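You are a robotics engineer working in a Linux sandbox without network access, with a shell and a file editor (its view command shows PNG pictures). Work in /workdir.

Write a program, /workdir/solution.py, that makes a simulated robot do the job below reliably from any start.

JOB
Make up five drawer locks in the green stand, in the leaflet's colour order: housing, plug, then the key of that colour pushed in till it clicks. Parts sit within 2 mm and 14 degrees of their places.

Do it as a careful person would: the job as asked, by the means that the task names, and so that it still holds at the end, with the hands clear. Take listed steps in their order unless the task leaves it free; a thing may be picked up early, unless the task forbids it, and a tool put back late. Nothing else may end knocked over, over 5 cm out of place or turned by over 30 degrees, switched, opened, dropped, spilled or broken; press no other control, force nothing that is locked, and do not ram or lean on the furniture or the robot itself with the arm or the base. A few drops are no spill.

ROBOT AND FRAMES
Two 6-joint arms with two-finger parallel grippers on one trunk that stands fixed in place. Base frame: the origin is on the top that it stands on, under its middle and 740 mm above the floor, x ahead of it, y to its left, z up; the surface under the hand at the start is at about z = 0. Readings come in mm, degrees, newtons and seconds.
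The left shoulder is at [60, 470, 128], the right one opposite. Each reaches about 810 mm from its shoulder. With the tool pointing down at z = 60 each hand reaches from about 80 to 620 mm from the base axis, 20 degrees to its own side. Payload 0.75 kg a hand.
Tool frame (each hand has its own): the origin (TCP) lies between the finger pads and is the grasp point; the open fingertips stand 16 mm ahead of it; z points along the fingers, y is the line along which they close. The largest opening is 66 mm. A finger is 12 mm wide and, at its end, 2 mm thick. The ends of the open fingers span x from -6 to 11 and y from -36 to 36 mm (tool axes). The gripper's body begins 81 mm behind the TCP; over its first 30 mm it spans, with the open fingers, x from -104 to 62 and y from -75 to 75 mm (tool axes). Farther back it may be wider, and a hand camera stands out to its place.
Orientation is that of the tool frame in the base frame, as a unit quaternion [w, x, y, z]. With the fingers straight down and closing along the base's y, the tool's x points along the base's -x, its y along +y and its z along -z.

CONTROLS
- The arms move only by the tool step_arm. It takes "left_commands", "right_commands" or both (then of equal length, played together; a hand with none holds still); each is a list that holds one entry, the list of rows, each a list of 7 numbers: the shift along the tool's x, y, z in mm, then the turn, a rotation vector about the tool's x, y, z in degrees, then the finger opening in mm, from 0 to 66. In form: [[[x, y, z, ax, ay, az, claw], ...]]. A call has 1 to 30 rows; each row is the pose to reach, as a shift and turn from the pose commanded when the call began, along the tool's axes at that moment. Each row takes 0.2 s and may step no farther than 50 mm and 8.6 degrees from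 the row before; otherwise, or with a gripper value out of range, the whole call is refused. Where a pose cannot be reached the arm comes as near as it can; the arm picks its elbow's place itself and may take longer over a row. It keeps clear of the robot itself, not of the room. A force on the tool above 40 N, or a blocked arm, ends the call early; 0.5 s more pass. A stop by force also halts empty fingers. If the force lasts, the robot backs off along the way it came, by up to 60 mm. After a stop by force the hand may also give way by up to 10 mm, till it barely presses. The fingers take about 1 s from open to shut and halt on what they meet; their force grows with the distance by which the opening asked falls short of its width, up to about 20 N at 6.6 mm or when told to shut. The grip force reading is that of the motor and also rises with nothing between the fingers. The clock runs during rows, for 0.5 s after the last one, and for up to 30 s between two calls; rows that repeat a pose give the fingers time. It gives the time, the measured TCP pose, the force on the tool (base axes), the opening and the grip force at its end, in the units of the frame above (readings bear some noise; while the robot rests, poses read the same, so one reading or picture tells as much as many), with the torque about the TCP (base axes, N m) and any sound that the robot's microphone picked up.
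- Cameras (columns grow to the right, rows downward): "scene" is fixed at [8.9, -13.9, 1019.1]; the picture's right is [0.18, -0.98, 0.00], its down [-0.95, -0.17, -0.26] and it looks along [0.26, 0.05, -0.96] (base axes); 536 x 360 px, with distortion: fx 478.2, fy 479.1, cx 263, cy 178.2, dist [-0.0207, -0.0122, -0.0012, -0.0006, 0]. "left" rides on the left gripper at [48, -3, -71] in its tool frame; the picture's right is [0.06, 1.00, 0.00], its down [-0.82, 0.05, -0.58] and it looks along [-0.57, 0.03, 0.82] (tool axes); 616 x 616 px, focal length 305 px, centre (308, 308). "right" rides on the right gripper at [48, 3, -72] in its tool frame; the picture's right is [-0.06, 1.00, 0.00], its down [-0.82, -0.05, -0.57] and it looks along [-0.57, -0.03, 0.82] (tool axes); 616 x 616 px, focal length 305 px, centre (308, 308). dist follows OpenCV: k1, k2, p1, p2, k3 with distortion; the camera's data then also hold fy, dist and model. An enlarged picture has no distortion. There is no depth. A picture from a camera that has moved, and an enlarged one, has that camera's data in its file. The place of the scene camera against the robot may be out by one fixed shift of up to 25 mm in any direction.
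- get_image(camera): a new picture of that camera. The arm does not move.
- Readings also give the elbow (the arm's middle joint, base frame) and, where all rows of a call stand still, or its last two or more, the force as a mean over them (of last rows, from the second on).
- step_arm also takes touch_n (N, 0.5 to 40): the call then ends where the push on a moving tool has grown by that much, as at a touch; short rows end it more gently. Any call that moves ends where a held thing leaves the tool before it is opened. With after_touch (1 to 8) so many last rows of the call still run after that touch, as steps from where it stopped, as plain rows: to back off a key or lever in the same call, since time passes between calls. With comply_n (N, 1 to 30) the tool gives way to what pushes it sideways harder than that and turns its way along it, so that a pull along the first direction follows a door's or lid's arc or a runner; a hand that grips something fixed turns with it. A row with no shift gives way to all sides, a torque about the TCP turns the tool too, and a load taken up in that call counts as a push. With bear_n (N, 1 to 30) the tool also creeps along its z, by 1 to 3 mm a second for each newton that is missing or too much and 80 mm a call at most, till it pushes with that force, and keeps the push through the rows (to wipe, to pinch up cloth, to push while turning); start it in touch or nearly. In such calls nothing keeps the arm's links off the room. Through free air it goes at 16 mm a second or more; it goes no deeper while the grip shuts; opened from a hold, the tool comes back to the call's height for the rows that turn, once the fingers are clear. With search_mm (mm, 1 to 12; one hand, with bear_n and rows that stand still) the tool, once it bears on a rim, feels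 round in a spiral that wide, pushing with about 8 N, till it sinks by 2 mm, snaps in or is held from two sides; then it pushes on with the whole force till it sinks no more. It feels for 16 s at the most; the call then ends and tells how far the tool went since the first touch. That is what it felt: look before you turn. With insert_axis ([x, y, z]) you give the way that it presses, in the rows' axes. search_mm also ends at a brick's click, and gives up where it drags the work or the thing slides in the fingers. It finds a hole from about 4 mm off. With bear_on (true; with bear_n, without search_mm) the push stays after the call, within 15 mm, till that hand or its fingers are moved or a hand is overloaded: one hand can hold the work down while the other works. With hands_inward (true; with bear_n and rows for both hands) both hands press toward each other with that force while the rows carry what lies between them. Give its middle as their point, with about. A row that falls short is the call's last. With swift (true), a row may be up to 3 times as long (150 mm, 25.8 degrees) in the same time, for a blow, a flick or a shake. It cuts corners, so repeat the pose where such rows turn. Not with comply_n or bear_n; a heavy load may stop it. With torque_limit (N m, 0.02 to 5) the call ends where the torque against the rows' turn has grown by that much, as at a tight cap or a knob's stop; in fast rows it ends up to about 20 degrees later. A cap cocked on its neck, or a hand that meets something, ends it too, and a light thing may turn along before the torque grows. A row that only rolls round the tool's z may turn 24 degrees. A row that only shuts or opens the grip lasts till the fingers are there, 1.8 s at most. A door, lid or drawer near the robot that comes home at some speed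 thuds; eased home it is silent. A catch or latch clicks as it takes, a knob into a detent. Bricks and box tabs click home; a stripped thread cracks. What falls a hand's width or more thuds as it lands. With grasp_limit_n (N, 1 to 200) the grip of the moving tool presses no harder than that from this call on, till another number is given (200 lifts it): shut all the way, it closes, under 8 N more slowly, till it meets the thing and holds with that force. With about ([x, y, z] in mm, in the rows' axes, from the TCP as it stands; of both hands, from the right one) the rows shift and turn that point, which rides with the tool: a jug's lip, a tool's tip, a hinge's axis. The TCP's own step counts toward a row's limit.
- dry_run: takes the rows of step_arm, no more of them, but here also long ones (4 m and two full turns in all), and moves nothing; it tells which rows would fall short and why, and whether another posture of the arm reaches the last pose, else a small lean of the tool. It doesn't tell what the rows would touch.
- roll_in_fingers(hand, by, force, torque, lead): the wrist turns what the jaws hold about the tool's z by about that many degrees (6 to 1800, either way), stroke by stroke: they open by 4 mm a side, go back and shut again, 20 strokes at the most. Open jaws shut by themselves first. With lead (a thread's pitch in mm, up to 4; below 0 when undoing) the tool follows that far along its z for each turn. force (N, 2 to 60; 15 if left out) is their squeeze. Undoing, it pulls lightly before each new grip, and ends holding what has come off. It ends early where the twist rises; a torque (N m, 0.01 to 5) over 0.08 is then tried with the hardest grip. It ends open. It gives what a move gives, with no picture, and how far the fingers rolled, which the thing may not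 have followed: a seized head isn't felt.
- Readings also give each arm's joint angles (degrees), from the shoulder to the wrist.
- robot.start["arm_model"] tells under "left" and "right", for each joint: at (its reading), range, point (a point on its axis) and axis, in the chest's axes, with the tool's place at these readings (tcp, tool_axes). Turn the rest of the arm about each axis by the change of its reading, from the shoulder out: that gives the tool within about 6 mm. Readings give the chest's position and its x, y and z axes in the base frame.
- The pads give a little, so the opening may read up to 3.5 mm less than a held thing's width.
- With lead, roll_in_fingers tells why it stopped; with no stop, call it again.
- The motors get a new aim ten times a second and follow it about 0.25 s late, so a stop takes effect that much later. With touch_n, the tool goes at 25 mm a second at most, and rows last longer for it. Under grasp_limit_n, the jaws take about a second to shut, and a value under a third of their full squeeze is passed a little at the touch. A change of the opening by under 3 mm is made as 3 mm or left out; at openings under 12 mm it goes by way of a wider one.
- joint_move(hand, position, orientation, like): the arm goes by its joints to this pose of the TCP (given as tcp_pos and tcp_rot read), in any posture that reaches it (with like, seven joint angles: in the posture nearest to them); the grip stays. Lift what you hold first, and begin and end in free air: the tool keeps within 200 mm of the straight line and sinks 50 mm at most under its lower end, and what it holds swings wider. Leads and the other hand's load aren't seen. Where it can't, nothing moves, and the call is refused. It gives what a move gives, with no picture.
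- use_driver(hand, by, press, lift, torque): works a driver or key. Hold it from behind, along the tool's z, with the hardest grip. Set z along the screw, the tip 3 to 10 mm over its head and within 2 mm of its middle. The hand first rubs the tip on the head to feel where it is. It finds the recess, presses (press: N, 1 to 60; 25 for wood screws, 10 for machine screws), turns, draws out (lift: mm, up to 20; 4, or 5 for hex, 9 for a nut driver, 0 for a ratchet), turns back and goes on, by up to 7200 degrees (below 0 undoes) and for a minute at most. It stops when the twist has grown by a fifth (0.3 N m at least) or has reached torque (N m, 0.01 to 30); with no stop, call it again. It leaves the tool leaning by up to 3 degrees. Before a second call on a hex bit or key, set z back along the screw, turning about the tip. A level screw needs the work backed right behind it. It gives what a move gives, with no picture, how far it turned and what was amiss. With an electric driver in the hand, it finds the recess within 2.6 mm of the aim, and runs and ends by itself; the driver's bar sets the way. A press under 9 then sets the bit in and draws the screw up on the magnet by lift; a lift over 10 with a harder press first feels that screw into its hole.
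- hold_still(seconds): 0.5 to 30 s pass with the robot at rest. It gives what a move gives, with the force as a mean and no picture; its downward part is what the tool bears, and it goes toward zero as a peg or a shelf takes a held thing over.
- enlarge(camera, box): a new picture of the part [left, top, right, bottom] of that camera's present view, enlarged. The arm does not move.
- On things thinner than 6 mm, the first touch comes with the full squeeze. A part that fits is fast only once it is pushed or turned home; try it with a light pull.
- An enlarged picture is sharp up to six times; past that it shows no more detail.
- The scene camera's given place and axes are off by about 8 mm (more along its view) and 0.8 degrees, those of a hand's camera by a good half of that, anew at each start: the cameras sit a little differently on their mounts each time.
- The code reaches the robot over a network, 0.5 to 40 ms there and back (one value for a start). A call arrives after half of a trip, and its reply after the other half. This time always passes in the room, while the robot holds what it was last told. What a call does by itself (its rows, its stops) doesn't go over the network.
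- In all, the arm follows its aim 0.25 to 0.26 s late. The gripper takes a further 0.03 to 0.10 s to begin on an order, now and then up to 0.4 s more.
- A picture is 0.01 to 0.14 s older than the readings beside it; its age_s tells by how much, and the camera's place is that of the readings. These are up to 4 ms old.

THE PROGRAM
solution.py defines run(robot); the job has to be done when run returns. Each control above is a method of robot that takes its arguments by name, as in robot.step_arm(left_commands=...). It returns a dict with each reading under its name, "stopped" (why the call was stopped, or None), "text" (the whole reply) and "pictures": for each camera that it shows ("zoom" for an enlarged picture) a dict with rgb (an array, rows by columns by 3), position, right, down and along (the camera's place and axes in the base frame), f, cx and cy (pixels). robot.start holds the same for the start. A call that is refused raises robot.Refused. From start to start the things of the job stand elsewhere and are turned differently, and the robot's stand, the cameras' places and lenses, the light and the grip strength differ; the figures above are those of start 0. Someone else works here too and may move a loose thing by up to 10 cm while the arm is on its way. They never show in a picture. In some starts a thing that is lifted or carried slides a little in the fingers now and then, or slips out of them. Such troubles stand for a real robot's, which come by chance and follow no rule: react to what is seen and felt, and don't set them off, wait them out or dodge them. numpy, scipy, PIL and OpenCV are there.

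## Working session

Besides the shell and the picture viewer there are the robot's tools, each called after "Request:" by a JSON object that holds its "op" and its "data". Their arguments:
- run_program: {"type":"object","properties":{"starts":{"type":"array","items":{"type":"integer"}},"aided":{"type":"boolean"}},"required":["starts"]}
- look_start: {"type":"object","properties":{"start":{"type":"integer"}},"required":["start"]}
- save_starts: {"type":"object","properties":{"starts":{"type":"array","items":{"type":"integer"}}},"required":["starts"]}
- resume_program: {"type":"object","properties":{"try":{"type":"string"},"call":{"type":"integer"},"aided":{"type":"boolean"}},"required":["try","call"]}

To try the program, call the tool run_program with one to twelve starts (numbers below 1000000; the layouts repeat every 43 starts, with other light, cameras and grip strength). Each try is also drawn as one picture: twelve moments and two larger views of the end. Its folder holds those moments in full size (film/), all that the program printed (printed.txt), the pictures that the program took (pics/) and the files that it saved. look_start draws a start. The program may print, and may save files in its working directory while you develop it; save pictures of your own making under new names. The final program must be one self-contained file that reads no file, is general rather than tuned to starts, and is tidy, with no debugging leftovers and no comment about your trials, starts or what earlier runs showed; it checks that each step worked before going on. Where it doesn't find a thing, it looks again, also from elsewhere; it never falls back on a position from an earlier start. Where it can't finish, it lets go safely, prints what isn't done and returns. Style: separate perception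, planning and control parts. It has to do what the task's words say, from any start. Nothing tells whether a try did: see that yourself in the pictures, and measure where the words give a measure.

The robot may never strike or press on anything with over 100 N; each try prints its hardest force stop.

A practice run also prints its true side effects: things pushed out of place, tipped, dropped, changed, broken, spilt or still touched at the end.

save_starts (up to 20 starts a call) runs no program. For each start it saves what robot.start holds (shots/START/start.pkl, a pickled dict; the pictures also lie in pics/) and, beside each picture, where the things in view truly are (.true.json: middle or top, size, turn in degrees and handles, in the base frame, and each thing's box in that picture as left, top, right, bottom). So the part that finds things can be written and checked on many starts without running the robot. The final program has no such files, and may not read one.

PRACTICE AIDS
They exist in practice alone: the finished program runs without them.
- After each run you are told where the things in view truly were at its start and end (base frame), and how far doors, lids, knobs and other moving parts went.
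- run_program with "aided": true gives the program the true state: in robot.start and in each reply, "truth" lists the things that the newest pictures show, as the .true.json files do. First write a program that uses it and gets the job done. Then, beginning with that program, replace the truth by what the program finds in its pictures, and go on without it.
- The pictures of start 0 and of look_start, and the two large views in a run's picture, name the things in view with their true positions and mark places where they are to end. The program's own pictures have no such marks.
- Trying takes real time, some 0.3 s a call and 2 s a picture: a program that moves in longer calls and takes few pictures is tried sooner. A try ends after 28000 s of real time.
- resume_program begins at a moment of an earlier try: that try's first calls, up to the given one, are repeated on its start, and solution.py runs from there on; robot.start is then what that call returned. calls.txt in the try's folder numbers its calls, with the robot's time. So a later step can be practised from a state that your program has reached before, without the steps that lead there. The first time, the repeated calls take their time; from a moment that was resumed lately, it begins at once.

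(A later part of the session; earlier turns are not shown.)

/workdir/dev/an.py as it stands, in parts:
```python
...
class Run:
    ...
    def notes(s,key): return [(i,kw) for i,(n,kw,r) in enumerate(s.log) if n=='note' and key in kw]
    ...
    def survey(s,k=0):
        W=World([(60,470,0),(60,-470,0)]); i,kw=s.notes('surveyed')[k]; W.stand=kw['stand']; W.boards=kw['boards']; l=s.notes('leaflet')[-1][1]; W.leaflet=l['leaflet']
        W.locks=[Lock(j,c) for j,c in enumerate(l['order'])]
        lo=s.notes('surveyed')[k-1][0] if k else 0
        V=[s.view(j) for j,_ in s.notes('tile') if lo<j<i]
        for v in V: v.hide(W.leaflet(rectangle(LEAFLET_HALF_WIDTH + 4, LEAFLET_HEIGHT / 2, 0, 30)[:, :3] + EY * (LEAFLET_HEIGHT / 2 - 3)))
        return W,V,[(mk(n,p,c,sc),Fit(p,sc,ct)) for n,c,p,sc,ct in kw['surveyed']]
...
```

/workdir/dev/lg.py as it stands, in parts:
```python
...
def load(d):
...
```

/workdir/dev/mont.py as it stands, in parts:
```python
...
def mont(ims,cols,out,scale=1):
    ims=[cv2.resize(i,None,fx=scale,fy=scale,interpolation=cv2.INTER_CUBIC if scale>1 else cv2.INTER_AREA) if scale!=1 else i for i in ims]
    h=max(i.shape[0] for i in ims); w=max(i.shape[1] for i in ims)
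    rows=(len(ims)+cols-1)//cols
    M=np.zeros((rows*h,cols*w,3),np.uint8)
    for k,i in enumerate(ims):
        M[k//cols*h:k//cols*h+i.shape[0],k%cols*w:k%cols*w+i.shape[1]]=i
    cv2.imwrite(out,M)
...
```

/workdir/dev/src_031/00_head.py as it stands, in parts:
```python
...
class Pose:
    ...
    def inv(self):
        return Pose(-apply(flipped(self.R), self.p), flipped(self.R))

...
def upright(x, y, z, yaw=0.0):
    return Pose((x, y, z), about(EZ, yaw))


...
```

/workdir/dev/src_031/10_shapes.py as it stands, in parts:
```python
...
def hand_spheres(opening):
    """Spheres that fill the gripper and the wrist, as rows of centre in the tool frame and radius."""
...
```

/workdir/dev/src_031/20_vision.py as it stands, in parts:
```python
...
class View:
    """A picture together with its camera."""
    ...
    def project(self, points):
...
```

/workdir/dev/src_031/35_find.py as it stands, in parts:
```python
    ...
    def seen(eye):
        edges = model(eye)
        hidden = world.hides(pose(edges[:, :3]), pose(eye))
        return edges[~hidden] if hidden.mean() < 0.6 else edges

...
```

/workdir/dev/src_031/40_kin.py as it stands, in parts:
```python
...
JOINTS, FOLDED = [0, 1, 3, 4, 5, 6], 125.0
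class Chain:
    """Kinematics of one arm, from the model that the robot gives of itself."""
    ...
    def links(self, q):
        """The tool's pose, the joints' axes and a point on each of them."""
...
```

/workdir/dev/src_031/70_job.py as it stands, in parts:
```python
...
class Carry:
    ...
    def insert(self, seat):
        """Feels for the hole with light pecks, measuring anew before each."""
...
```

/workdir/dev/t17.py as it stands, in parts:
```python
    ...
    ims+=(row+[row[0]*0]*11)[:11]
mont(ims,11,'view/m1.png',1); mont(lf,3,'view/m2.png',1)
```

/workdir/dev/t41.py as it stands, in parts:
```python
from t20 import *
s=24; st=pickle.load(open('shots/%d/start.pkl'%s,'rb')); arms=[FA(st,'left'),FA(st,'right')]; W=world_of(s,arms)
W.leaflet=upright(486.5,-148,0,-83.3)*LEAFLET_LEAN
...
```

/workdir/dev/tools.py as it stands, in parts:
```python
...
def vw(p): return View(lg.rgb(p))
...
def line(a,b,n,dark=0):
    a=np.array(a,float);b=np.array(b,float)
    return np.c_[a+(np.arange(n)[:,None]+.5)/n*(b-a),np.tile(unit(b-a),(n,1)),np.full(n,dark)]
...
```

```bash
cd /workdir; export OMP_NUM_THREADS=1 OPENBLAS_NUM_THREADS=1; python3 - <<'E'
import sys; sys.path.insert(0,'dev')
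from an import *
R=Run('031_start18'); W,V,F=R.survey()
ims=[np.clip(v.rgb[:,:,::-1],0,255).astype(np.uint8) for v in V]
mont(ims,9,'view/m1.png',0.27)
for v in V:
    t=np.log(v.rgb[v.hidden==0]+20.); print(v.camera.p.round(), np.median(t[:,0]-t[:,2]).round(3), np.median(v.rgb[v.hidden==0],0))
E
python3 - <<'E'
import json,glob,pickle,numpy as np
np.set_printoptions(precision=0,suppress=True,linewidth=200)
S=pickle.load(open('/workdir/dev/stands.pkl','rb')); print(type(S), list(S.items())[:2] if isinstance(S,dict) else S[:2])
names={}
for s in range(43):
    T={}
    for f in glob.glob('/workdir/shots/%d/pics/*.true.json'%s):
        for t in json.load(open(f))['things']: T.setdefault(t['name'],t)
    for n,t in T.items():
        if 'key' in n and 'holder' not in n or 'capped' in n or 'housing' in n: continue
        names.setdefault(n,[]).append((s,t['centre'],t.get('size'),t.get('yaw')))
for n in names: print(n,len(names[n]),names[n][:2])
E
```

```text
[ 134. -313.  304.] 0.0 [43. 45. 43.]
[ 134. -313.  304.] 0.006 [114. 122. 114.]
[ 134. -313.  304.] 0.006 [139. 148. 138.]
[ 285. -310.  302.] 0.008 [110. 118. 109.]
[ 285. -310.  302.] 0.0 [128. 135. 126.]
[ 285. -310.  302.] -0.005 [158. 167. 158.]
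[ 437. -308.  303.] 0.0 [111. 118. 110.]
[ 437. -308.  303.] 0.007 [123. 125. 114.]
[ 437. -308.  303.] 0.0 [149. 156. 148.]
[394. 118. 280.] 0.147 [153. 147. 129.]
[394. 118. 280.] 0.144 [160. 154. 134.]
[394. 118. 280.] 0.149 [105.  96.  81.]
[283.  31. 300.] 0.142 [152. 146. 128.]
[283.  31. 301.] 0.142 [153. 149. 130.]
[283.  31. 301.] 0.146 [140. 129. 112.]
[135.  26. 307.] 0.148 [157. 152. 132.]
[135.  26. 307.] 0.145 [125. 120. 105.]
[135.  26. 307.] 0.142 [121. 115. 101.]
[132. 377. 306.] 0.141 [161. 155. 136.]
[132. 377. 306.] 0.138 [115. 111.  97.]
[132. 377. 306.] 0.148 [48. 44. 39.]
[287. 368. 300.] 0.146 [148. 140. 122.]
[287. 368. 300.] 0.14 [123. 117. 103.]
[287. 368. 300.] 0.162 [116. 103.  85.]
[437. 372. 306.] 0.15 [139. 127. 111.]
[437. 372. 306.] 0.145 [123. 118. 102.]
[437. 372. 306.] 0.265 [106.  97.  80.]
<class 'dict'> [(0, (array([314., -81.,  44.]), -90.00577121897014)), (1, (array([263.,  17.,  44.]), -90.55285400914136))]
shell board 10 [(0, [285.0, 210.0, 6.0], [190.0, 44.0, 12.0], -90.0), (2, [253.0, 148.0, 6.0], [190.0, 44.0, 12.0], -93.0)]
sealed carton 7 [(1, [620.0, -446.0, 98.0], [150.0, 100.0, 65.0], -91.0), (5, [520.0, -496.0, 98.0], [150.0, 100.0, 65.0], -91.0)]
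plug holder 25 [(2, [385.0, 210.0, 12.0], [190.0, 44.0, 24.0], -90.0), (3, [385.0, 210.0, 12.0], [190.0, 44.0, 24.0], -90.0)]
leaflet 9 [(4, [507.0, -104.0, 133.0], [420.0, 193.0, 265.0], -96.0), (6, [477.0, -81.0, 133.0], [420.0, 193.0, 265.0], -86.0)]
key holder 3 [(13, [294.0, -366.0, 16.0], [190.0, 44.0, 32.0], -52.0), (14, [419.0, -252.0, 16.0], [190.0, 44.0, 32.0], -106.0)]
```

View /workdir/view/m1.png

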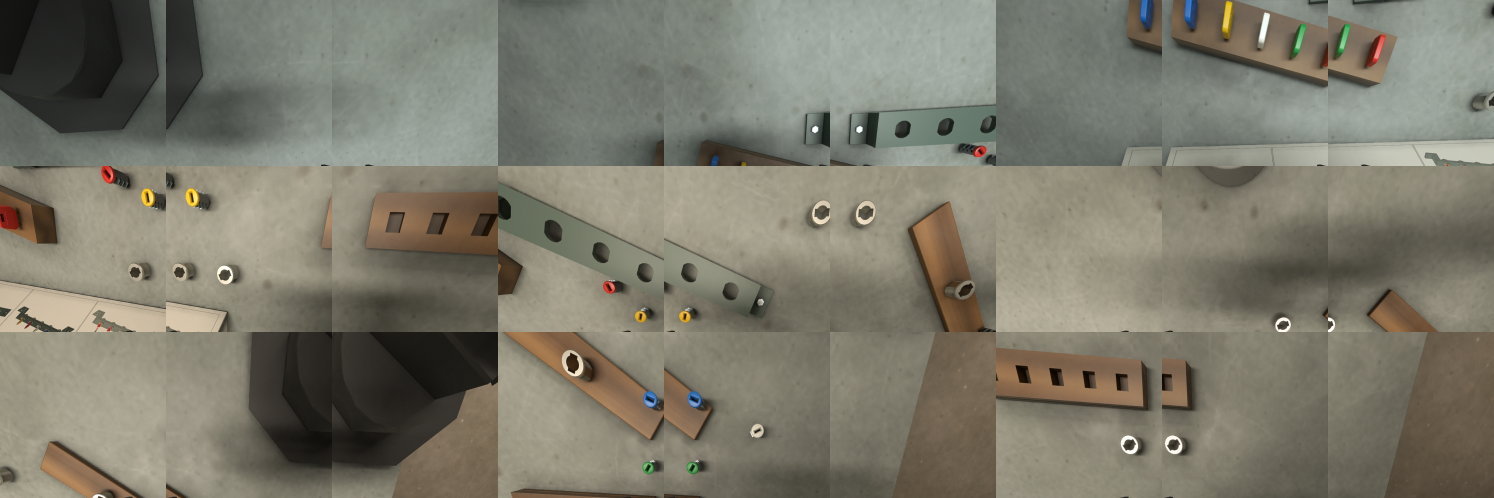

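```bash
cd /workdir; cat dev/src/20_vision.py dev/src/30_calib.py; cat dev/tools.py | head -60
```

```text
# ---------------------------------------------------------------- perception: pictures and edge fitting


class View:
    """A picture together with its camera."""

    def __init__(self, picture):
        axes = np.array([picture["right"], picture["down"], picture["along"]], float).T
        self.camera = Pose(picture["position"], orthonormal(axes))
        self.focal = np.array([picture["f"], picture.get("fy", picture["f"])], float)
        self.centre = np.array([picture["cx"], picture["cy"]], float)
        self.dist = picture.get("dist")
        self.rgb = np.ascontiguousarray(picture["rgb"])
        self.size = np.array(self.rgb.shape[1::-1])
        self.hidden = np.zeros(self.rgb.shape[:2], np.uint8)
        self.forget()

    def forget(self):
        """Frees the filtered copies of the picture."""
        self._tones, self._fields = {}, {}

    def tone(self, blur=0.7):
        """Logarithm of the smoothed colours, in which contrasts don't depend on the light."""
        blur = round(blur, 1)
        if blur not in self._tones:
            self._tones[blur] = np.log(cv2.GaussianBlur(self.rgb.astype(np.float32), (0, 0), blur) + 20)
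        return self._tones[blur]

    def field(self, spread):
        """For each pixel and each of eight directions, how near (on the scale of spread pixels) such an edge lies."""
        spread = max(1, round(spread))
        if spread not in self._fields:
            shrink = max(1, spread // 3)
            tone = self.tone(max(0.8, 0.5 * shrink))[shrink // 2::shrink, shrink // 2::shrink]
            gx, gy = (cv2.Sobel(tone, cv2.CV_32F, *axis) / 4 for axis in ((1, 0), (0, 1)))
            sizes = np.stack([contrast(gx * np.cos(a) + gy * np.sin(a), 0)[1] for a in np.arange(8) * np.pi / 8], -1)
            best = sizes.max(-1, keepdims=True) + 1e-6
            sizes = (0.5 * best ** 2 / (best ** 2 + 0.06 ** 2) + 0.5 * best / (best + 0.2)) * (sizes / best) ** 8
            disc = cv2.getStructuringElement(cv2.MORPH_ELLIPSE, (2 * round(0.6 * spread / shrink - 0.3) + 1,) * 2)
            near = cv2.GaussianBlur(cv2.dilate(sizes.astype(np.float32), disc), (0, 0), 0.5 * spread / shrink)
            near -= 0.6 * near.mean(-1, keepdims=True) + 0.08
            near[self.hidden[shrink // 2::shrink, shrink // 2::shrink] > 0] = 0
            self._fields[spread] = np.pad(near, ((1, 1), (1, 1), (0, 0))), shrink
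        return self._fields[spread]

    def depth(self, points):
        return (np.asarray(points, float) - self.camera.p) @ self.camera.R[:, 2]

    def scale(self, point):
        """Pixels to the millimetre at a point."""
        return self.focal[0] / max(float(self.depth(point)), 10.0)

    def project(self, points):
        local = (np.asarray(points, float) - self.camera.p) @ self.camera.R
        xy = local[..., :2] / np.maximum(local[..., 2:], 1.0)
        if self.dist is not None:
            k1, k2, p1, p2, k3 = self.dist
            x, y = xy[..., 0], xy[..., 1]
            r = np.minimum(x * x + y * y, 1.5)
            gain = 1 + r * (k1 + r * (k2 + r * k3))
            xy = np.stack([x * gain + 2 * p1 * x * y + p2 * (r + 2 * x * x),
                           y * gain + 2 * p2 * x * y + p1 * (r + 2 * y * y)], -1)
        return xy * self.focal + self.centre

    def ray(self, uv):
        xy = (np.asarray(uv, float) - self.centre) / self.focal
        return np.concatenate([xy, np.ones_like(xy[..., :1])], -1) @ self.camera.R.T

    def on_level(self, uv, z):
        ray = self.ray(uv)
        return self.camera.p + ray * (z - self.camera.p[2]) / np.minimum(ray[..., 2:], -1e-3)

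    def shows(self, uv, margin=3):
        inside = np.all((uv >= margin) & (uv < self.size - margin), -1)
        at = np.clip(uv, 0, self.size - 1).astype(int)
        return inside & (self.hidden[at[..., 1], at[..., 0]] == 0)

    def hide(self, points):
        """Marks the outline of a convex body as not to be looked at."""
        hull = cv2.convexHull(np.clip(self.project(points), -2e4, 2e4).astype(np.int32))
        cv2.fillConvexPoly(self.hidden, hull, 1)


def sample(image, uv):
    """Bilinear samples of an image; uv counts from the picture's corner."""
    uv = np.asarray(uv, np.float32) - 0.5
    flat = uv.reshape(-1, 2)
    count = len(flat)
    flat = np.pad(flat, ((0, -count % 512), (0, 0))).reshape(-1, 512, 2)
    out = cv2.remap(image, flat, None, cv2.INTER_LINEAR, borderMode=cv2.BORDER_REPLICATE)
    return out.reshape(-1, *image.shape[2:])[:count].reshape(*uv.shape[:-1], *image.shape[2:])


def strokes(points, gap, closed=False, dark=0):
    """Edge samples along a polyline, as rows of point, tangent and dark side (1 left, -1 right, 0 either)."""
    points = np.asarray(points, float)
    if closed:
        points = np.vstack([points, points[:1]])
    rows = []
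        n = max(1, int(round(np.linalg.norm(b - a) / gap)))
        at = a + (np.arange(n)[:, None] + 0.5) / n * (b - a)
        rows.append(np.c_[at, np.tile(unit(b - a), (n, 1)), np.full(n, dark)])
    return np.vstack(rows)


def ring(radius, z, count, dark=0):
    """Edge samples of a level circle round the z axis; its inside is on the left."""
    a = (np.arange(count) + 0.5) * 2 * np.pi / count
    c, s, zero = np.cos(a), np.sin(a), np.zeros(count)
    return np.c_[radius * c, radius * s, zero + z, -s, c, zero, zero + dark]


def placed(edges, pose):
    return np.c_[pose(edges[:, :3]), edges[:, 3:6] @ pose.R.T, edges[:, 6]]


def behind(points, eye, low, high, radius=None):
    """Which points a box hides from the eye; with a radius, the box is cut to a drum round the z axis."""
    way = eye - points
    way = np.where(np.abs(way) < 1e-9, 1e-9, way)
    a, b = (np.array(low) + 0.05 - points) / way, (np.array(high) - 0.05 - points) / way
    enter, leave = np.minimum(a, b).max(1), np.maximum(a, b).min(1)
    if radius is not None:
        square = (way[:, :2] ** 2).sum(1)
        nearest = -(points[:, :2] * way[:, :2]).sum(1) / square
        miss = ((points[:, :2] + nearest[:, None] * way[:, :2]) ** 2).sum(1)
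        half = np.sqrt(np.maximum((radius - 0.05) ** 2 - miss, 0) / square)
        enter, leave = np.maximum(enter, nearest - half), np.minimum(leave, nearest + half)
    return (enter < leave) & (leave > 0) & (enter < 1)


def image_edges(view, edges):
    """Where edge samples fall in a view, and the normals that point to their right side."""
    uv = view.project(edges[:, :3])
    along = unit(view.project(edges[:, :3] + 0.1 * edges[:, 3:6]) - uv)
    return uv, np.c_[-along[:, 1], along[:, 0]]


def contrast(change, dark):
    """Strength, 0 to 1, of colour steps; a step with the wrong side dark counts for nothing."""
    size = (change ** 2).mean(-1) + 2 * change.var(-1)
    size = size * (change.sum(-1) * dark >= 0)
    return size / (size + 0.045 ** 2), np.sqrt(size)


def edge_peaks(view, uv, normal, dark, reach):
    """Offsets and strengths of the colour steps on each normal, within reach pixels."""
    step = max(1.0, round(reach / 10))
    half = int(np.ceil(reach / step)) + 2
    offsets = np.arange(-half, half + 1) * step
    at = uv[:, None] + offsets[None, :, None] * normal[:, None]
    along = (normal[:, ::-1] * [1, -1])[:, None] * 1.5 * step
    image = view.tone(0.7 * step)
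    profile = (sample(image, at - along) + sample(image, at) + sample(image, at + along)) / 3
    strength, size = contrast(profile[:, 2:] - profile[:, :-2], dark[:, None])
    before, here, after = size[:, :-2], size[:, 1:-1], size[:, 2:]
    peak = (here > before) & (here >= after)
    fine = 0.5 * (before - after) / np.minimum(before - 2 * here + after, -1e-9)
    return offsets[2:-2] + np.where(peak, fine, 0) * step, peak * strength[:, 1:-1] * (0.8 + 0.2 * here / (here + 0.2))


class Fit:
    """Result of an edge fit: the pose, the share of edges met, and how many were in sight."""

    def __init__(self, pose, score=0.0, count=0, information=None):
        self.pose, self.score, self.count, self.information = pose, score, count, information

    @property
    def evidence(self):
        return (self.score - 0.3) * self.count


def fit_edges(sights, pose, slack, reaches, prior=None):
    """Moves a pose till the edges of its model lie on the colour steps of the pictures.

    sights are pairs of a view and a model, which gives the edges that an eye in the model's frame sees.
    slack is the expected error of the prior pose in mm and degrees, reaches the search widths in mm.
    """
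    prior = pose if prior is None else prior
    stiffness = 1 / np.maximum(np.asarray(slack, float), 1e-3) ** 2
    fit = Fit(pose)
    for reach in reaches:
        found = []
        for view, model in sights:
            edges = placed(model(pose.inv()(view.camera.p)), pose)
            uv, normal = image_edges(view, edges)
            keep = view.shows(uv) & (view.depth(edges[:, :3]) > 15)
            if keep.sum() < 3:
                continue
            edges, uv, normal = edges[keep], uv[keep], normal[keep]
            pixels = max(2.5, reach * view.scale(edges[:, :3].mean(0)))
            gradient = np.stack([((view.project(edges[:, :3] + 0.01 * e) - uv) * normal).sum(1) for e in np.eye(3)], 1)
            jac = 100 * np.c_[gradient, np.radians(np.cross(edges[:, :3] - pose.p, gradient))]
            found.append((jac, *edge_peaks(view, uv, normal, edges[:, 6], pixels), pixels))
        if not found:
            return Fit(pose)
        step, off = np.zeros(6), pose.minus(prior)
        for share in (0.6, 0.45, 0.33, 0.25, 0.25):
            lhs, rhs, met = np.diag(stiffness), -stiffness * off, []
            for jac, offsets, strengths, pixels in found:
                sigma = max(0.8, share * pixels)
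                liking = strengths * np.exp(-0.5 * ((offsets - (jac @ step)[:, None]) / sigma) ** 2)
                best = liking.argmax(1)[:, None]
                liking, target = np.take_along_axis(liking, best, 1)[:, 0], np.take_along_axis(offsets, best, 1)[:, 0]
                weight = liking / sigma ** 2
                lhs, rhs = lhs + jac.T @ (jac * weight[:, None]), rhs + jac.T @ (weight * target)
                met.append(liking)
            step = np.linalg.solve(lhs, rhs)
        met = np.concatenate(met)
        pose = pose.nudged(step)
        fit = Fit(pose, float(met.mean()), len(met), lhs)
    return fit


def support_of(view, edges, centre):
    """How well the picture bears out a model's edges all round its centre: the mean over the worse half of eight sectors."""
    uv, normal = image_edges(view, edges)
    offsets, strengths = edge_peaks(view, uv, normal, edges[:, 6], max(2.5, view.scale(centre)))
    met = np.where(view.shows(uv), (strengths * np.exp(-0.5 * (offsets / max(1.0, 0.3 * view.scale(centre))) ** 2)).max(1), 0.2)
    sectors = (np.arctan2(*(uv - view.project(centre)).T) // (np.pi / 4)).astype(int) % 8
    return np.sort([met[sectors == k].mean() if (sectors == k).any() else 0.5 for k in range(8)])[:4].mean()


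def slide_scores(view, edges, shifts, blur):
    """How well edges meet the picture's colour steps under each of some shifts in space."""
    uv, normal = image_edges(view, edges)
    at = view.project(edges[None, :, :3] + shifts[:, None])
    image, side = view.tone(blur), normal * blur * 1.4
    strength, size = contrast(sample(image, at + side) - sample(image, at - side), edges[:, 6])
    seen = view.shows(at)
    strength = 0.5 * strength + 0.5 * size / (size + 0.15)
    return ((strength - 0.2) * seen).mean(1)


def match(view, edges, p, R, spread):
    """How well a model's edges meet those of the picture, for many poses given as origins p and axes R."""
    field, shrink = view.field(spread)
    local = np.float32(view.camera.R.T @ R)
    origin = np.float32((p - view.camera.p) @ view.camera.R)
    scores = []
    for k in range(0, len(p), 1500):
        at = local[k:k + 1500] @ np.float32(edges[:, :3].T) + origin[k:k + 1500, :, None]
        along = local[k:k + 1500] @ np.float32(edges[:, 3:6].T)
        depth = np.maximum(at[:, 2], 1)
        x, y = at[:, 0] / depth, at[:, 1] / depth
        way = np.rint(np.arctan2(along[:, 0] - x * along[:, 2], y * along[:, 2] - along[:, 1]) * (8 / np.pi)).astype(int) % 8
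        u, v = (np.clip((c * np.float32(f) + np.float32(centre)) / shrink + 1, 0, limit - 1).astype(int)
                for c, f, centre, limit in zip((x, y), view.focal, view.centre, field.shape[1::-1]))
        scores.append(field[v, u, way].mean(1))
    return np.concatenate(scores)


def hunt(view, edges, p, R, slack, spreads, count=4, crowd=1500):
    """The few best poses of a model, bred from many rough ones with ever smaller changes.

    slack is the first change across the line of sight and along it in mm, and of tilt and turn in degrees;
    spreads are the ever smaller distances in mm over which an edge counts as met.
    """
    random = np.random.default_rng(0)
    scale = view.scale(np.median(p, 0))
    probe = edges[::max(1, len(edges) // 6), :3]
    for round_, spread in enumerate(spreads):
        order = np.argsort(-match(view, edges, p, R, spread * scale))[:crowd]
        p, R = p[order], R[order]
        marks = view.project(probe @ R.transpose(0, 2, 1) + p[:, None])
        free, kept = np.ones(len(p), bool), []
        last = round_ == len(spreads) - 1
        while free.any() and len(kept) < (count if last else count + 40 // (1 + round_)):
            kept.append(free.argmax())
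            free &= np.abs(marks - marks[kept[-1]]).max((1, 2)) > 1.5 * spread * scale
        if last:
            return [Pose(p[k], R[k]) for k in kept]
        parents = np.resize(kept, crowd)
        step = random.normal(size=(crowd, 7)) * np.array(slack)[[0, 0, 0, 1, 2, 2, 3]] * spread / spreads[0]
        step *= random.uniform(0.2, 1, (crowd, 1)) * (np.arange(crowd) >= len(kept))[:, None]
        p = p[parents] + step[:, :3] * [1, 1, 0] + step[:, 3:4] * unit(p[parents] - view.camera.p)
        R = Rotation.from_rotvec(step[:, 4:], degrees=True).as_matrix() @ R[parents]


def spread_out(poses, shifts):
    """Origins and axes of each pose under each shift."""
    return (np.concatenate([pose.p + shifts for pose in poses]),
            np.concatenate([np.broadcast_to(pose.R, (len(shifts), 3, 3)) for pose in poses]))

# ---------------------------------------------------------------- perception: calibration


def find_eye(views, widths):
    """The hand camera's true place in the tool frame, from pictures of the fingers, or None."""
    sights = [(view, finger_model(width)) for view, width in zip(views, widths)]
    steps = np.arange(-14, 14.1, 1.75)
    shifts = np.stack(np.meshgrid(steps, steps, steps), -1).reshape(-1, 3)
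    scores = sum(slide_scores(view, model(None)[::3], shifts, 1.2 * view.scale(16 * EZ)) for view, model in sights)
    fit = fit_edges(sights, Pose(shifts[scores.argmax()]), [4, 4, 4, 0.3, 0.3, 0.3], [3, 2, 1.5, 1, 0.6, 0.4], Pose())
    return fit.pose.inv() * views[0].camera if fit.score > 0.6 else None


def search_stand(view, guess, span, empty=range(5)):
    """Looks for the stand within span mm of a guess, with a camera whose own pose may still be rough."""
    sight = unit(guess.p - view.camera.p)
    rough = [guess.nudged(np.r_[farther * sight, 0, 0, yaw]) for farther in (-22, 0, 22) for yaw in (-8, -4, 0, 4, 8)]
    edges = stand_model(7.0, empty)(guess.inv()(view.camera.p))
    poses = hunt(view, edges, *spread_out(rough, square_grid(span, 6.0)), [5, 14, 6, 2.5], [6, 6, 5, 4, 4, 3, 2], crowd=3000)
    fits = [fit_edges([(view, stand_model(3.0, empty))], pose, [15, 15, 15, 4, 4, 4], [5, 4, 3, 2, 1.5, 1]) for pose in poses]
    return max(fits, key=lambda fit: fit.evidence)


class Sighting:
    """The stand as one picture shows it: its pose in the camera's frame, and the weight of that."""

    def __init__(self, arm, view, fit):
        self.arm, self.q, self.view = arm, arm.q.copy(), view
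        self.take(fit)

    def take(self, fit):
        lever = np.eye(6)
        lever[:3, 3:] = np.radians(np.cross(np.eye(3), fit.pose.p - self.view.camera.p)).T
        noise = 9 * np.linalg.inv(fit.information) + lever @ np.diag([0.4] * 3 + [0.1] * 3) ** 2 @ lever.T
        self.seen, self.weight, self.score = self.view.camera.inv() * fit.pose, np.linalg.inv(noise), fit.score


class Calibration:
    """The stand's place and the errors of the joint readings, from all sightings of the stand so far."""

    def __init__(self, arms):
        self.arms = arms
        self.sightings = []
        self.state = np.zeros(3 + 9 * len(arms))
        self.spread = np.r_[1e3, 1e3, 1e2, np.tile([2.0, 1.5, 1.5, 2.5, 2.0, 2.5, 0.3, 0.3, 0.3], len(arms))]

    @property
    def stand(self):
        return upright(self.state[0], self.state[1], STAND_TOP, self.state[2])

    def add(self, arm, view, fit):
        if not self.sightings:
            self.state[:3] = *fit.pose.p[:2], fit.pose.yaw
        self.sightings.append(Sighting(arm, view, fit))
        for doubt in (1e5, 1e3, 60, 60):
            self.improve(doubt)

    def revise(self):
        """Fits the pictures again, beginning at the stand's place as all of them together tell it."""
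        for sighting in self.sightings:
            arm, view = sighting.arm, sighting.view
            view.camera = arm.chain.pose(sighting.q + arm.offset) * arm.eye.pose
            sighting.take(fit_edges([(view, stand_model())], self.stand, [3, 3, 3, 1, 1, 1], [3, 2, 1.5, 1, 0.7]))
            view.forget()
        for _ in range(3):
            self.improve(60)

    def improve(self, doubt):
        """One least-squares step; sightings whose squared error is well over doubt count for little."""
        stiffness = 1 / (self.spread ** 2 + 0.3 * self.state ** 2)
        lhs, rhs = np.diag(stiffness), -stiffness * self.state
        for sighting in self.sightings:
            arm, first = sighting.arm, 3 + 9 * self.arms.index(sighting.arm)
            tool, axes, points = arm.chain.links(sighting.q + self.state[first:first + 6])
            stand = tool * arm.eye.twisted(self.state[first + 6:first + 9]) * sighting.seen
            axes, points = np.vstack([axes, tool.R.T]), np.vstack([points, np.tile(tool(FINGERTIP), (3, 1))])
            jac = np.zeros((6, len(self.state)))
            jac[[0, 1, 5], [0, 1, 2]] = -1
            jac[:, first:first + 9] = np.vstack([np.radians(np.cross(axes, stand.p - points)).T, axes.T])
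            error = stand.minus(self.stand)
            trusted = sighting.weight / (1 + error @ sighting.weight @ error / doubt)
            lhs, rhs = lhs + jac.T @ trusted @ jac, rhs - jac.T @ trusted @ error
        self.state = self.state + np.linalg.solve(lhs, rhs)
        for k, arm in enumerate(self.arms):
            arm.offset, arm.eye.twist = np.split(self.state[3 + 9 * k:12 + 9 * k], [6])


class Eye:
    """A hand camera's place in the tool frame: as the robot gives it, and as it was measured."""

    def __init__(self, given):
        self.given = self.measured = given
        self.twist = np.zeros(3)

    def twisted(self, twist):
        return Pose(FINGERTIP, turn(twist)) * self.measured.shifted(-FINGERTIP)

    @property
    def pose(self):
        return self.twisted(self.twist)

import sys,glob,json,os; sys.path.insert(0,'/workdir/dev')
import lg
from mont import mont
for _f in sorted(glob.glob('/workdir/dev/src/*.py')): exec(compile(open(_f).read(),_f,'exec'))
from scipy.optimize import least_squares
NOTES=[]
def note(**kw): NOTES.append(kw)
np.set_printoptions(suppress=True,precision=2,linewidth=170)
def vw(p): return View(lg.rgb(p))
def ldv(f):
    p=json.load(open(f[:-4]+'.json')); p['file']=f; return vw(p)
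def draw(view,edges,im=None,col=(0,255,255),sc=1,gain=1.0):
    if im is None: im=cv2.resize(np.clip(view.rgb[:,:,::-1]*gain,0,255).astype(np.uint8),None,fx=sc,fy=sc,interpolation=cv2.INTER_CUBIC)
    if len(edges):
        uv=view.project(edges[:,:3])
        for p,ok in zip(uv,view.shows(uv)):
            if ok: cv2.circle(im,tuple(((p*sc-0.5)*16).astype(int)),14,col,-1,cv2.LINE_AA,4)
    return im
def shape_fit(items,model,par,free,reaches,slack=None,verbose=True):
    """items: list of dict(views=[(view,extra)],pose); model(par,eye,extra)->(edges,keepmask). Joint fit of poses and shape."""
    par=dict(par)
    for reach in reaches:
        n=len(free); H=np.eye(n)*1e-2; g=np.zeros(n); blocks=[]; tot=[]
        for it in items:
            pose=it['pose']; rows=[]
            for view,ex in it['views']:
                eye=pose.inv()(view.camera.p); e0,keep=model(par,eye,ex); e=placed(e0,pose)
                uv,nr=image_edges(view,e); keep=keep&view.shows(uv)
                if keep.sum()<3: continue
                e,uv,nr=e[keep],uv[keep],nr[keep]
                px=max(2.5,reach*view.scale(e[:,:3].mean(0)))
                o,s=edge_peaks(view,uv,nr,e[:,6],px); sg=max(0.8,px*0.4)
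                l=s*np.exp(-.5*(o/sg)**2); b=l.argmax(1); ii=np.arange(len(b)); l=l[ii,b]; t=o[ii,b]; tot.append(l)
                Jp=np.stack([((view.project(pose.nudged(d*0.01)(e0[keep,:3]))-uv)*nr).sum(1)*100 for d in np.eye(6)],1)
                Js=np.zeros((len(t),n))
                for k,nm in enumerate(free):
                    q=dict(par); q[nm]+=0.01
                    Js[:,k]=((view.project(pose(model(q,eye,ex)[0][keep,:3]))-uv)*nr).sum(1)*100
                rows.append((Jp,Js,t,l/sg**2))
            Jp,Js,t,w=[np.concatenate(x) for x in zip(*rows)]
            st=1/np.array(it.get('slack',slack or [20]*6))**2; off=pose.minus(it.get('prior',pose))
            A=Jp.T@(Jp*w[:,None])+np.diag(st); B=Jp.T@(Js*w[:,None]); a=Jp.T@(w*t)-st*off; Ai=np.linalg.inv(A)
            H+=Js.T@(Js*w[:,None])-B.T@Ai@B; g+=Js.T@(w*t)-B.T@Ai@a; blocks.append((Ai,B,a))
        d=np.linalg.solve(H,g)
        for k,nm in enumerate(free): par[nm]+=d[k]
        for it,(Ai,B,a) in zip(items,blocks): it['pose']=it['pose'].nudged(Ai@(a-B@d))
    if verbose: print('score %.2f'%np.concatenate(tot).mean(),' '.join('%s=%.2f(%.2f)'%(k,par[k],s) for k,s in zip(free,np.sqrt(np.diag(np.linalg.inv(H))))))
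    return par
def line(a,b,n,dark=0):
    a=np.array(a,float);b=np.array(b,float)
    return np.c_[a+(np.arange(n)[:,None]+.5)/n*(b-a),np.tile(unit(b-a),(n,1)),np.full(n,dark)]
def tool_of(r,side):
    w,x,y,z=r[side+'_tcp_rot']; return Pose(r[side+'_tcp_pos'],Rotation.from_quat([x,y,z,w]).as_matrix())
def scatter(pts,xr,yr,title='',W=480,H=400):
    im=np.full((H,W,3),255,np.uint8)
    fx=lambda x:int((x-xr[0])/(xr[1]-xr[0])*(W-40)+35); fy=lambda y:int(H-25-(y-yr[0])/(yr[1]-yr[0])*(H-35))
    for x in np.linspace(*xr,6): cv2.line(im,(fx(x),0),(fx(x),H),(225,)*3); cv2.putText(im,'%.2f'%x,(fx(x)-16,H-5),0,.4,(0,0,0))
    for y in np.linspace(*yr,6): cv2.line(im,(0,fy(y)),(W,fy(y)),(225,)*3); cv2.putText(im,'%.2f'%y,(0,fy(y)+4),0,.4,(0,0,0))
    for x,y,c,m,s in pts: cv2.circle(im,(fx(x),fy(y)),int(s),c,1,cv2.LINE_AA) if m=='o' else cv2.drawMarker(im,(fx(x),fy(y)),c,cv2.MARKER_TILTED_CROSS,int(2*s),2)
    cv2.putText(im,title,(50,20),0,.6,(0,0,0)); return im
```

```bash
cd /workdir; export OMP_NUM_THREADS=1 OPENBLAS_NUM_THREADS=1; python3 - <<'E'
import sys; sys.path.insert(0,'dev')
from an import *
S=pickle.load(open('dev/stands.pkl','rb'))
# top-down rectification of scene camera at z=0, relative to the stand
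ims=[]
for s in (5,9,16,12):
    d=pickle.load(open('shots/%d/start.pkl'%s,'rb')); v=vw(d['pictures']['scene']) if 0 else View(d['pictures']['scene'])
    sp=S[s][0]
    xs=np.arange(560,-420,-2.); ys=np.arange(760,-860,-2.)
    P=np.stack(np.meshgrid(xs,ys,indexing='ij'),-1).reshape(-1,2); P=np.c_[P+sp[:2],0*P[:,0]]
    uv=v.project(P).reshape(len(xs),len(ys),2).astype(np.float32)
    im=cv2.remap(np.clip(v.rgb[:,:,::-1]*1.4,0,255).astype(np.uint8),uv[...,0],uv[...,1],cv2.INTER_LINEAR)
    for x in range(-400,560,100):
        r=int((560-x)/2); cv2.line(im,(0,r),(im.shape[1],r),(0,255,255),1); cv2.putText(im,str(x),(2,r-2),0,.45,(0,0,255),1)
    for y in range(-800,760,100):
        c=int((760-y)/2); cv2.line(im,(c,0),(c,im.shape[0]),(0,255,255),1); cv2.putText(im,str(y),(c,12),0,.4,(0,0,255),1)
    ims.append(im); print(s,sp)
cv2.imwrite('view/m2.png',np.vstack([np.hstack(ims[:2]),np.hstack(ims[2:])]))
rel=[];lf=[];ct=[]
for s in range(43):
    T={}
    for f in glob.glob('shots/%d/pics/*.true.json'%s):
        for t in json.load(open(f))['things']: T.setdefault((t['name'],tuple(t['centre'])),t)
    for t in T.values():
        c=np.array(t['centre'])-[*S[s][0][:2],0]
        if t['name']=='leaflet': lf.append([*c,t['yaw']])
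        elif 'carton' in t['name']: ct.append(c)
        elif 'holder' in t['name'] or 'board' in t['name']: pass
        else: rel.append([*c,*t['centre']])
rel=np.array(rel); print(rel.min(0),rel.max(0)); print(np.array(lf).round()); print(np.array(ct).round())
print(sorted(rel[:,0].round())[-20:])
E
```

```text
5 [163.84 -32.44  44.  ]
9 [214.62 -81.13  44.  ]
16 [313.09  64.79  44.  ]
12 [313.02 -85.83  44.  ]
[-238.51 -538.5     7.     59.   -461.      7.  ] [170.12 471.65  31.   482.   525.    31.  ]
[[ 292.  -70.  133.  -96.]
 [ 262. -101.  133.  -86.]
 [ 277.    5.  133.  -90.]
 [ 292.   53.  133.  -88.]
 [ 310.  -11.  133.  -89.]
 [ 286.  -62.  133.  -90.]
 [ 232.  -20.  133.  -94.]
 [ 282.  -88.  133.  -97.]
 [ 282.   35.  133.  -96.]]
[[ 357. -463.   98.]
 [ 356. -464.   98.]
 [ 357. -460.   98.]
 [ 352. -464.   98.]
 [ 356. -460.   98.]
 [ 356. -460.   98.]
 [ 354. -462.   98.]]
[np.float64(148.0), np.float64(149.0), np.float64(150.0), np.float64(150.0), np.float64(150.0), np.float64(152.0), np.float64(154.0), np.float64(154.0), np.float64(156.0), np.float64(157.0), np.float64(157.0), np.float64(158.0), np.float64(159.0), np.float64(161.0), np.float64(164.0), np.float64(164.0), np.float64(165.0), np.float64(169.0), np.float64(169.0), np.float64(170.0)]
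```

View /workdir/view/m2.png

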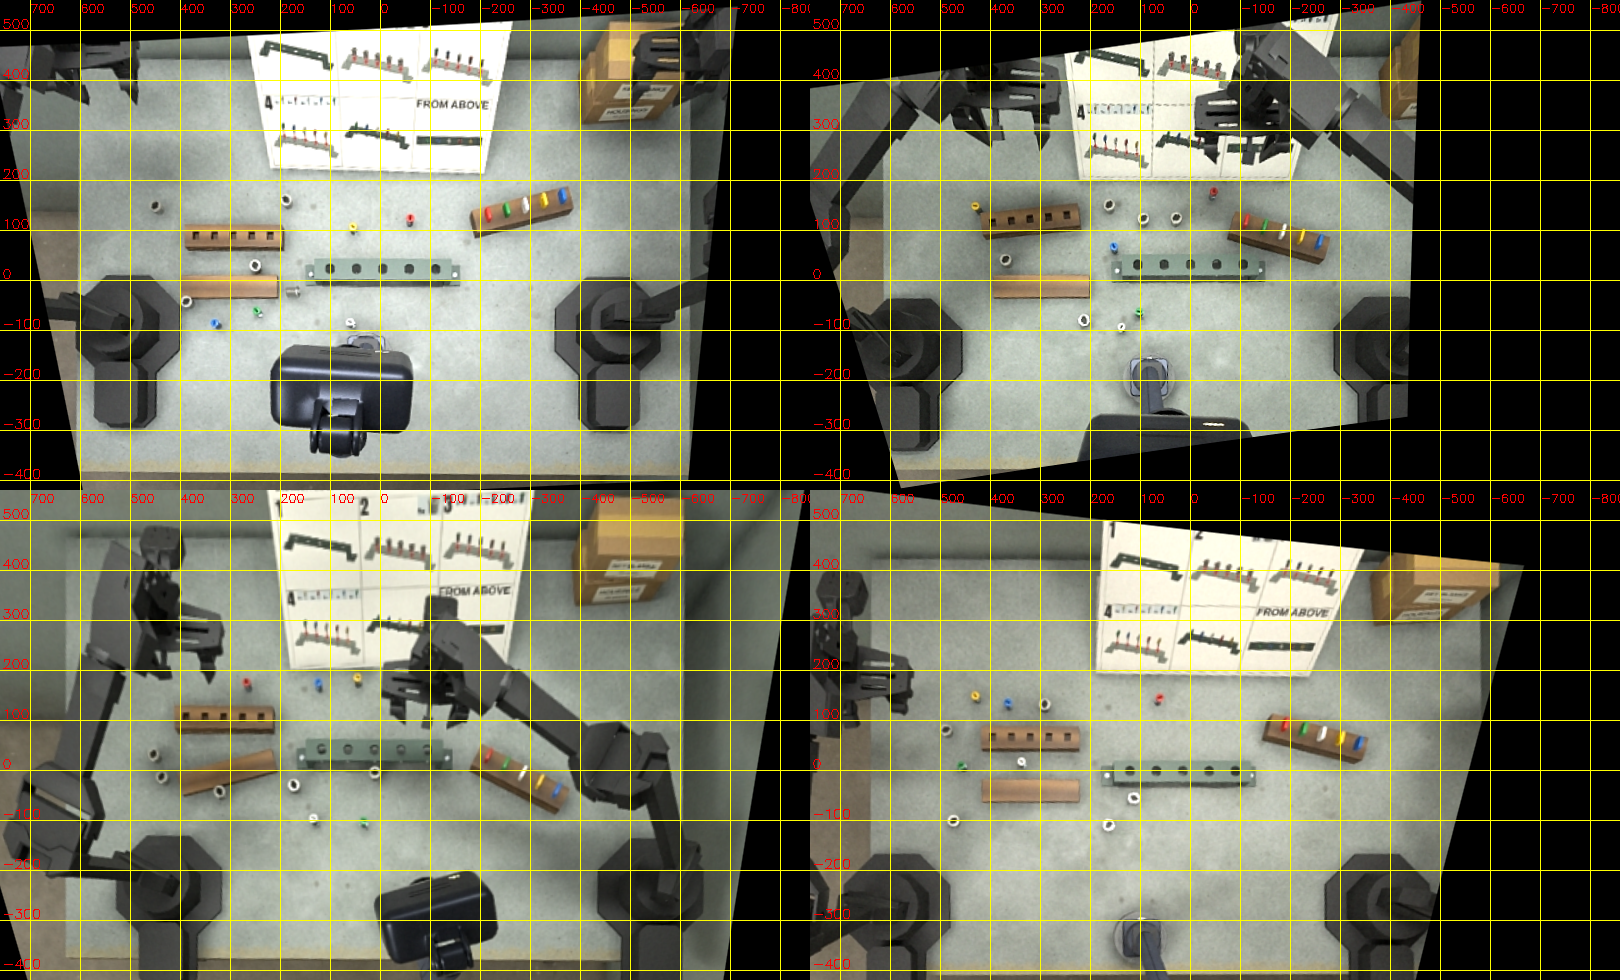

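```bash
cd /workdir; export OMP_NUM_THREADS=1 OPENBLAS_NUM_THREADS=1; cat > dev/t46.py <<'E'
from an import *
np.set_printoptions(precision=1,suppress=True,linewidth=200)
rows=[];wall=[]
for d in sorted(glob.glob('runs/02[3-4]_*')+glob.glob('runs/031_*')):
    R=Run(d); st=R.notes('calibrated')[0][1]['calibrated']; start=R.log[0][2]
    ch={s:Chain(start,s) for s in('left','right')}; off={'left':st[3:9],'right':st[12:18]}
    stand=upright(st[0],st[1],44,st[2])
    for i,(n,kw,r) in enumerate(R.log):
        if n=='step_arm' and 'left_elbow' in r:
            side='left' if 'left_commands' in kw else 'right'
            q=np.array(r[side+'_joint angles'])[JOINTS]+off[side]
            tool,axes,pts=ch[side].links(q); sp=hand_spheres(r[side+'_grip_width']); c=tool(sp[:,:3])
            a,b=pts[1],pts[2]; t=np.clip((c-a)@(b-a)/((b-a)@(b-a)),0,1); g=np.linalg.norm(c-a-t[:,None]*(b-a),axis=1)-sp[:,3]; k=g.argmin()
            loc=stand.inv()(c); e=stand.inv()(pts[2])
            tag=(r.get('stopped') or '')[30:85]
            if 'left the' in tag: tag=''
            rows.append((g[k],t[k],d[5:],i,side,tag,sp[k],q[2]))
            wall.append(((loc[:,1]+sp[:,3]).max(),max((loc[:,0]+sp[:,3]).max(),0),e[0],d[5:],i,tag))
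rows.sort(key=lambda r:r[0]); seen={}
for r in rows[:400]:
    key=(r[2],r[5],r[3]//60)
    if key not in seen: seen[key]=1; print('%.1f t%.2f'%r[:2],*r[2:])
    if len(seen)>14: break
for c in range(3):
    wall.sort(key=lambda r:-r[c]); print('col',c); seen={}
    for r in wall[:300]:
        key=(r[3],r[5])
        if key not in seen: seen[key]=1; print('  %.0f'%r[c],*r[3:])
        if len(seen)>5: break
E
python3 dev/t46.py
```

```text
57.4 t0.03 024_start22 751 left  [ -88.    0. -113.   33.] 152.34544991443406
57.5 t0.06 031_start15 272 left  [ -88.    0. -113.   33.] 151.94194993992176
57.8 t0.00 024_start34 270 left  [ -88.    0. -113.   33.] 154.33215783992637
58.5 t0.00 024_start22 275 left  [ -88.    0. -113.   33.] 153.74544991443403
76.1 t0.08 024_start27 272 left  [ -88.    0. -113.   33.] 149.17362116995486
76.6 t0.00 024_start26 1796 right  [ 14.  64. -86.  22.] 151.51813602147888
77.7 t0.11 023_start30 894 right  [  8.6 -34.7  16.    0. ] 131.71936213544433
81.4 t0.13 031_start14 1536 right  [  8.6 -34.7  16.    0. ] 130.04813033525
83.2 t0.00 023_start30 1289 left  [ 54.   0. -79.  21.] 150.53867977918802
83.7 t0.00 024_start26 1517 right  [ 14.  64. -86.  22.] 149.21813602147887
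87.2 t0.02 023_start30 1258 left  [ 54.   0. -79.  21.] 146.93867977918802
90.7 t0.14 024_start7 1277 right  [ -88.    0. -113.   33.] 145.07249850326042
92.2 t0.02 024_start26 1421 right  [-14.  64. -86.  22.] 146.61813602147888
93.6 t0.06 023_start5 358 left  [ 54.   0. -79.  21.] 144.6018784909401
93.6 t0.00 023_start5 385 left  [ 54.   0. -79.  21.] 147.2018784909401
col 0
  439 031_start9 701 the force on the tool passed its limit at 47 N (the rea
  437 023_start5 168 
  404 031_start9 168 
  399 031_start15 168 
  391 024_start37 770 
  389 023_start30 767 
col 1
  640 031_start16 1 
  640 023_start10 2192 
  594 024_start7 576 
  592 024_start22 1 
  587 024_start37 1749 
  576 031_start16 1182  the arm was blocked (arm near the robot's body); the c
col 2
  640 031_start16 1202  the arm was blocked (upper arm on something outside); 
  610 023_start10 75 
  604 031_start16 75 
  563 024_start7 71 
  561 024_start22 87 
  555 024_start37 83 
```

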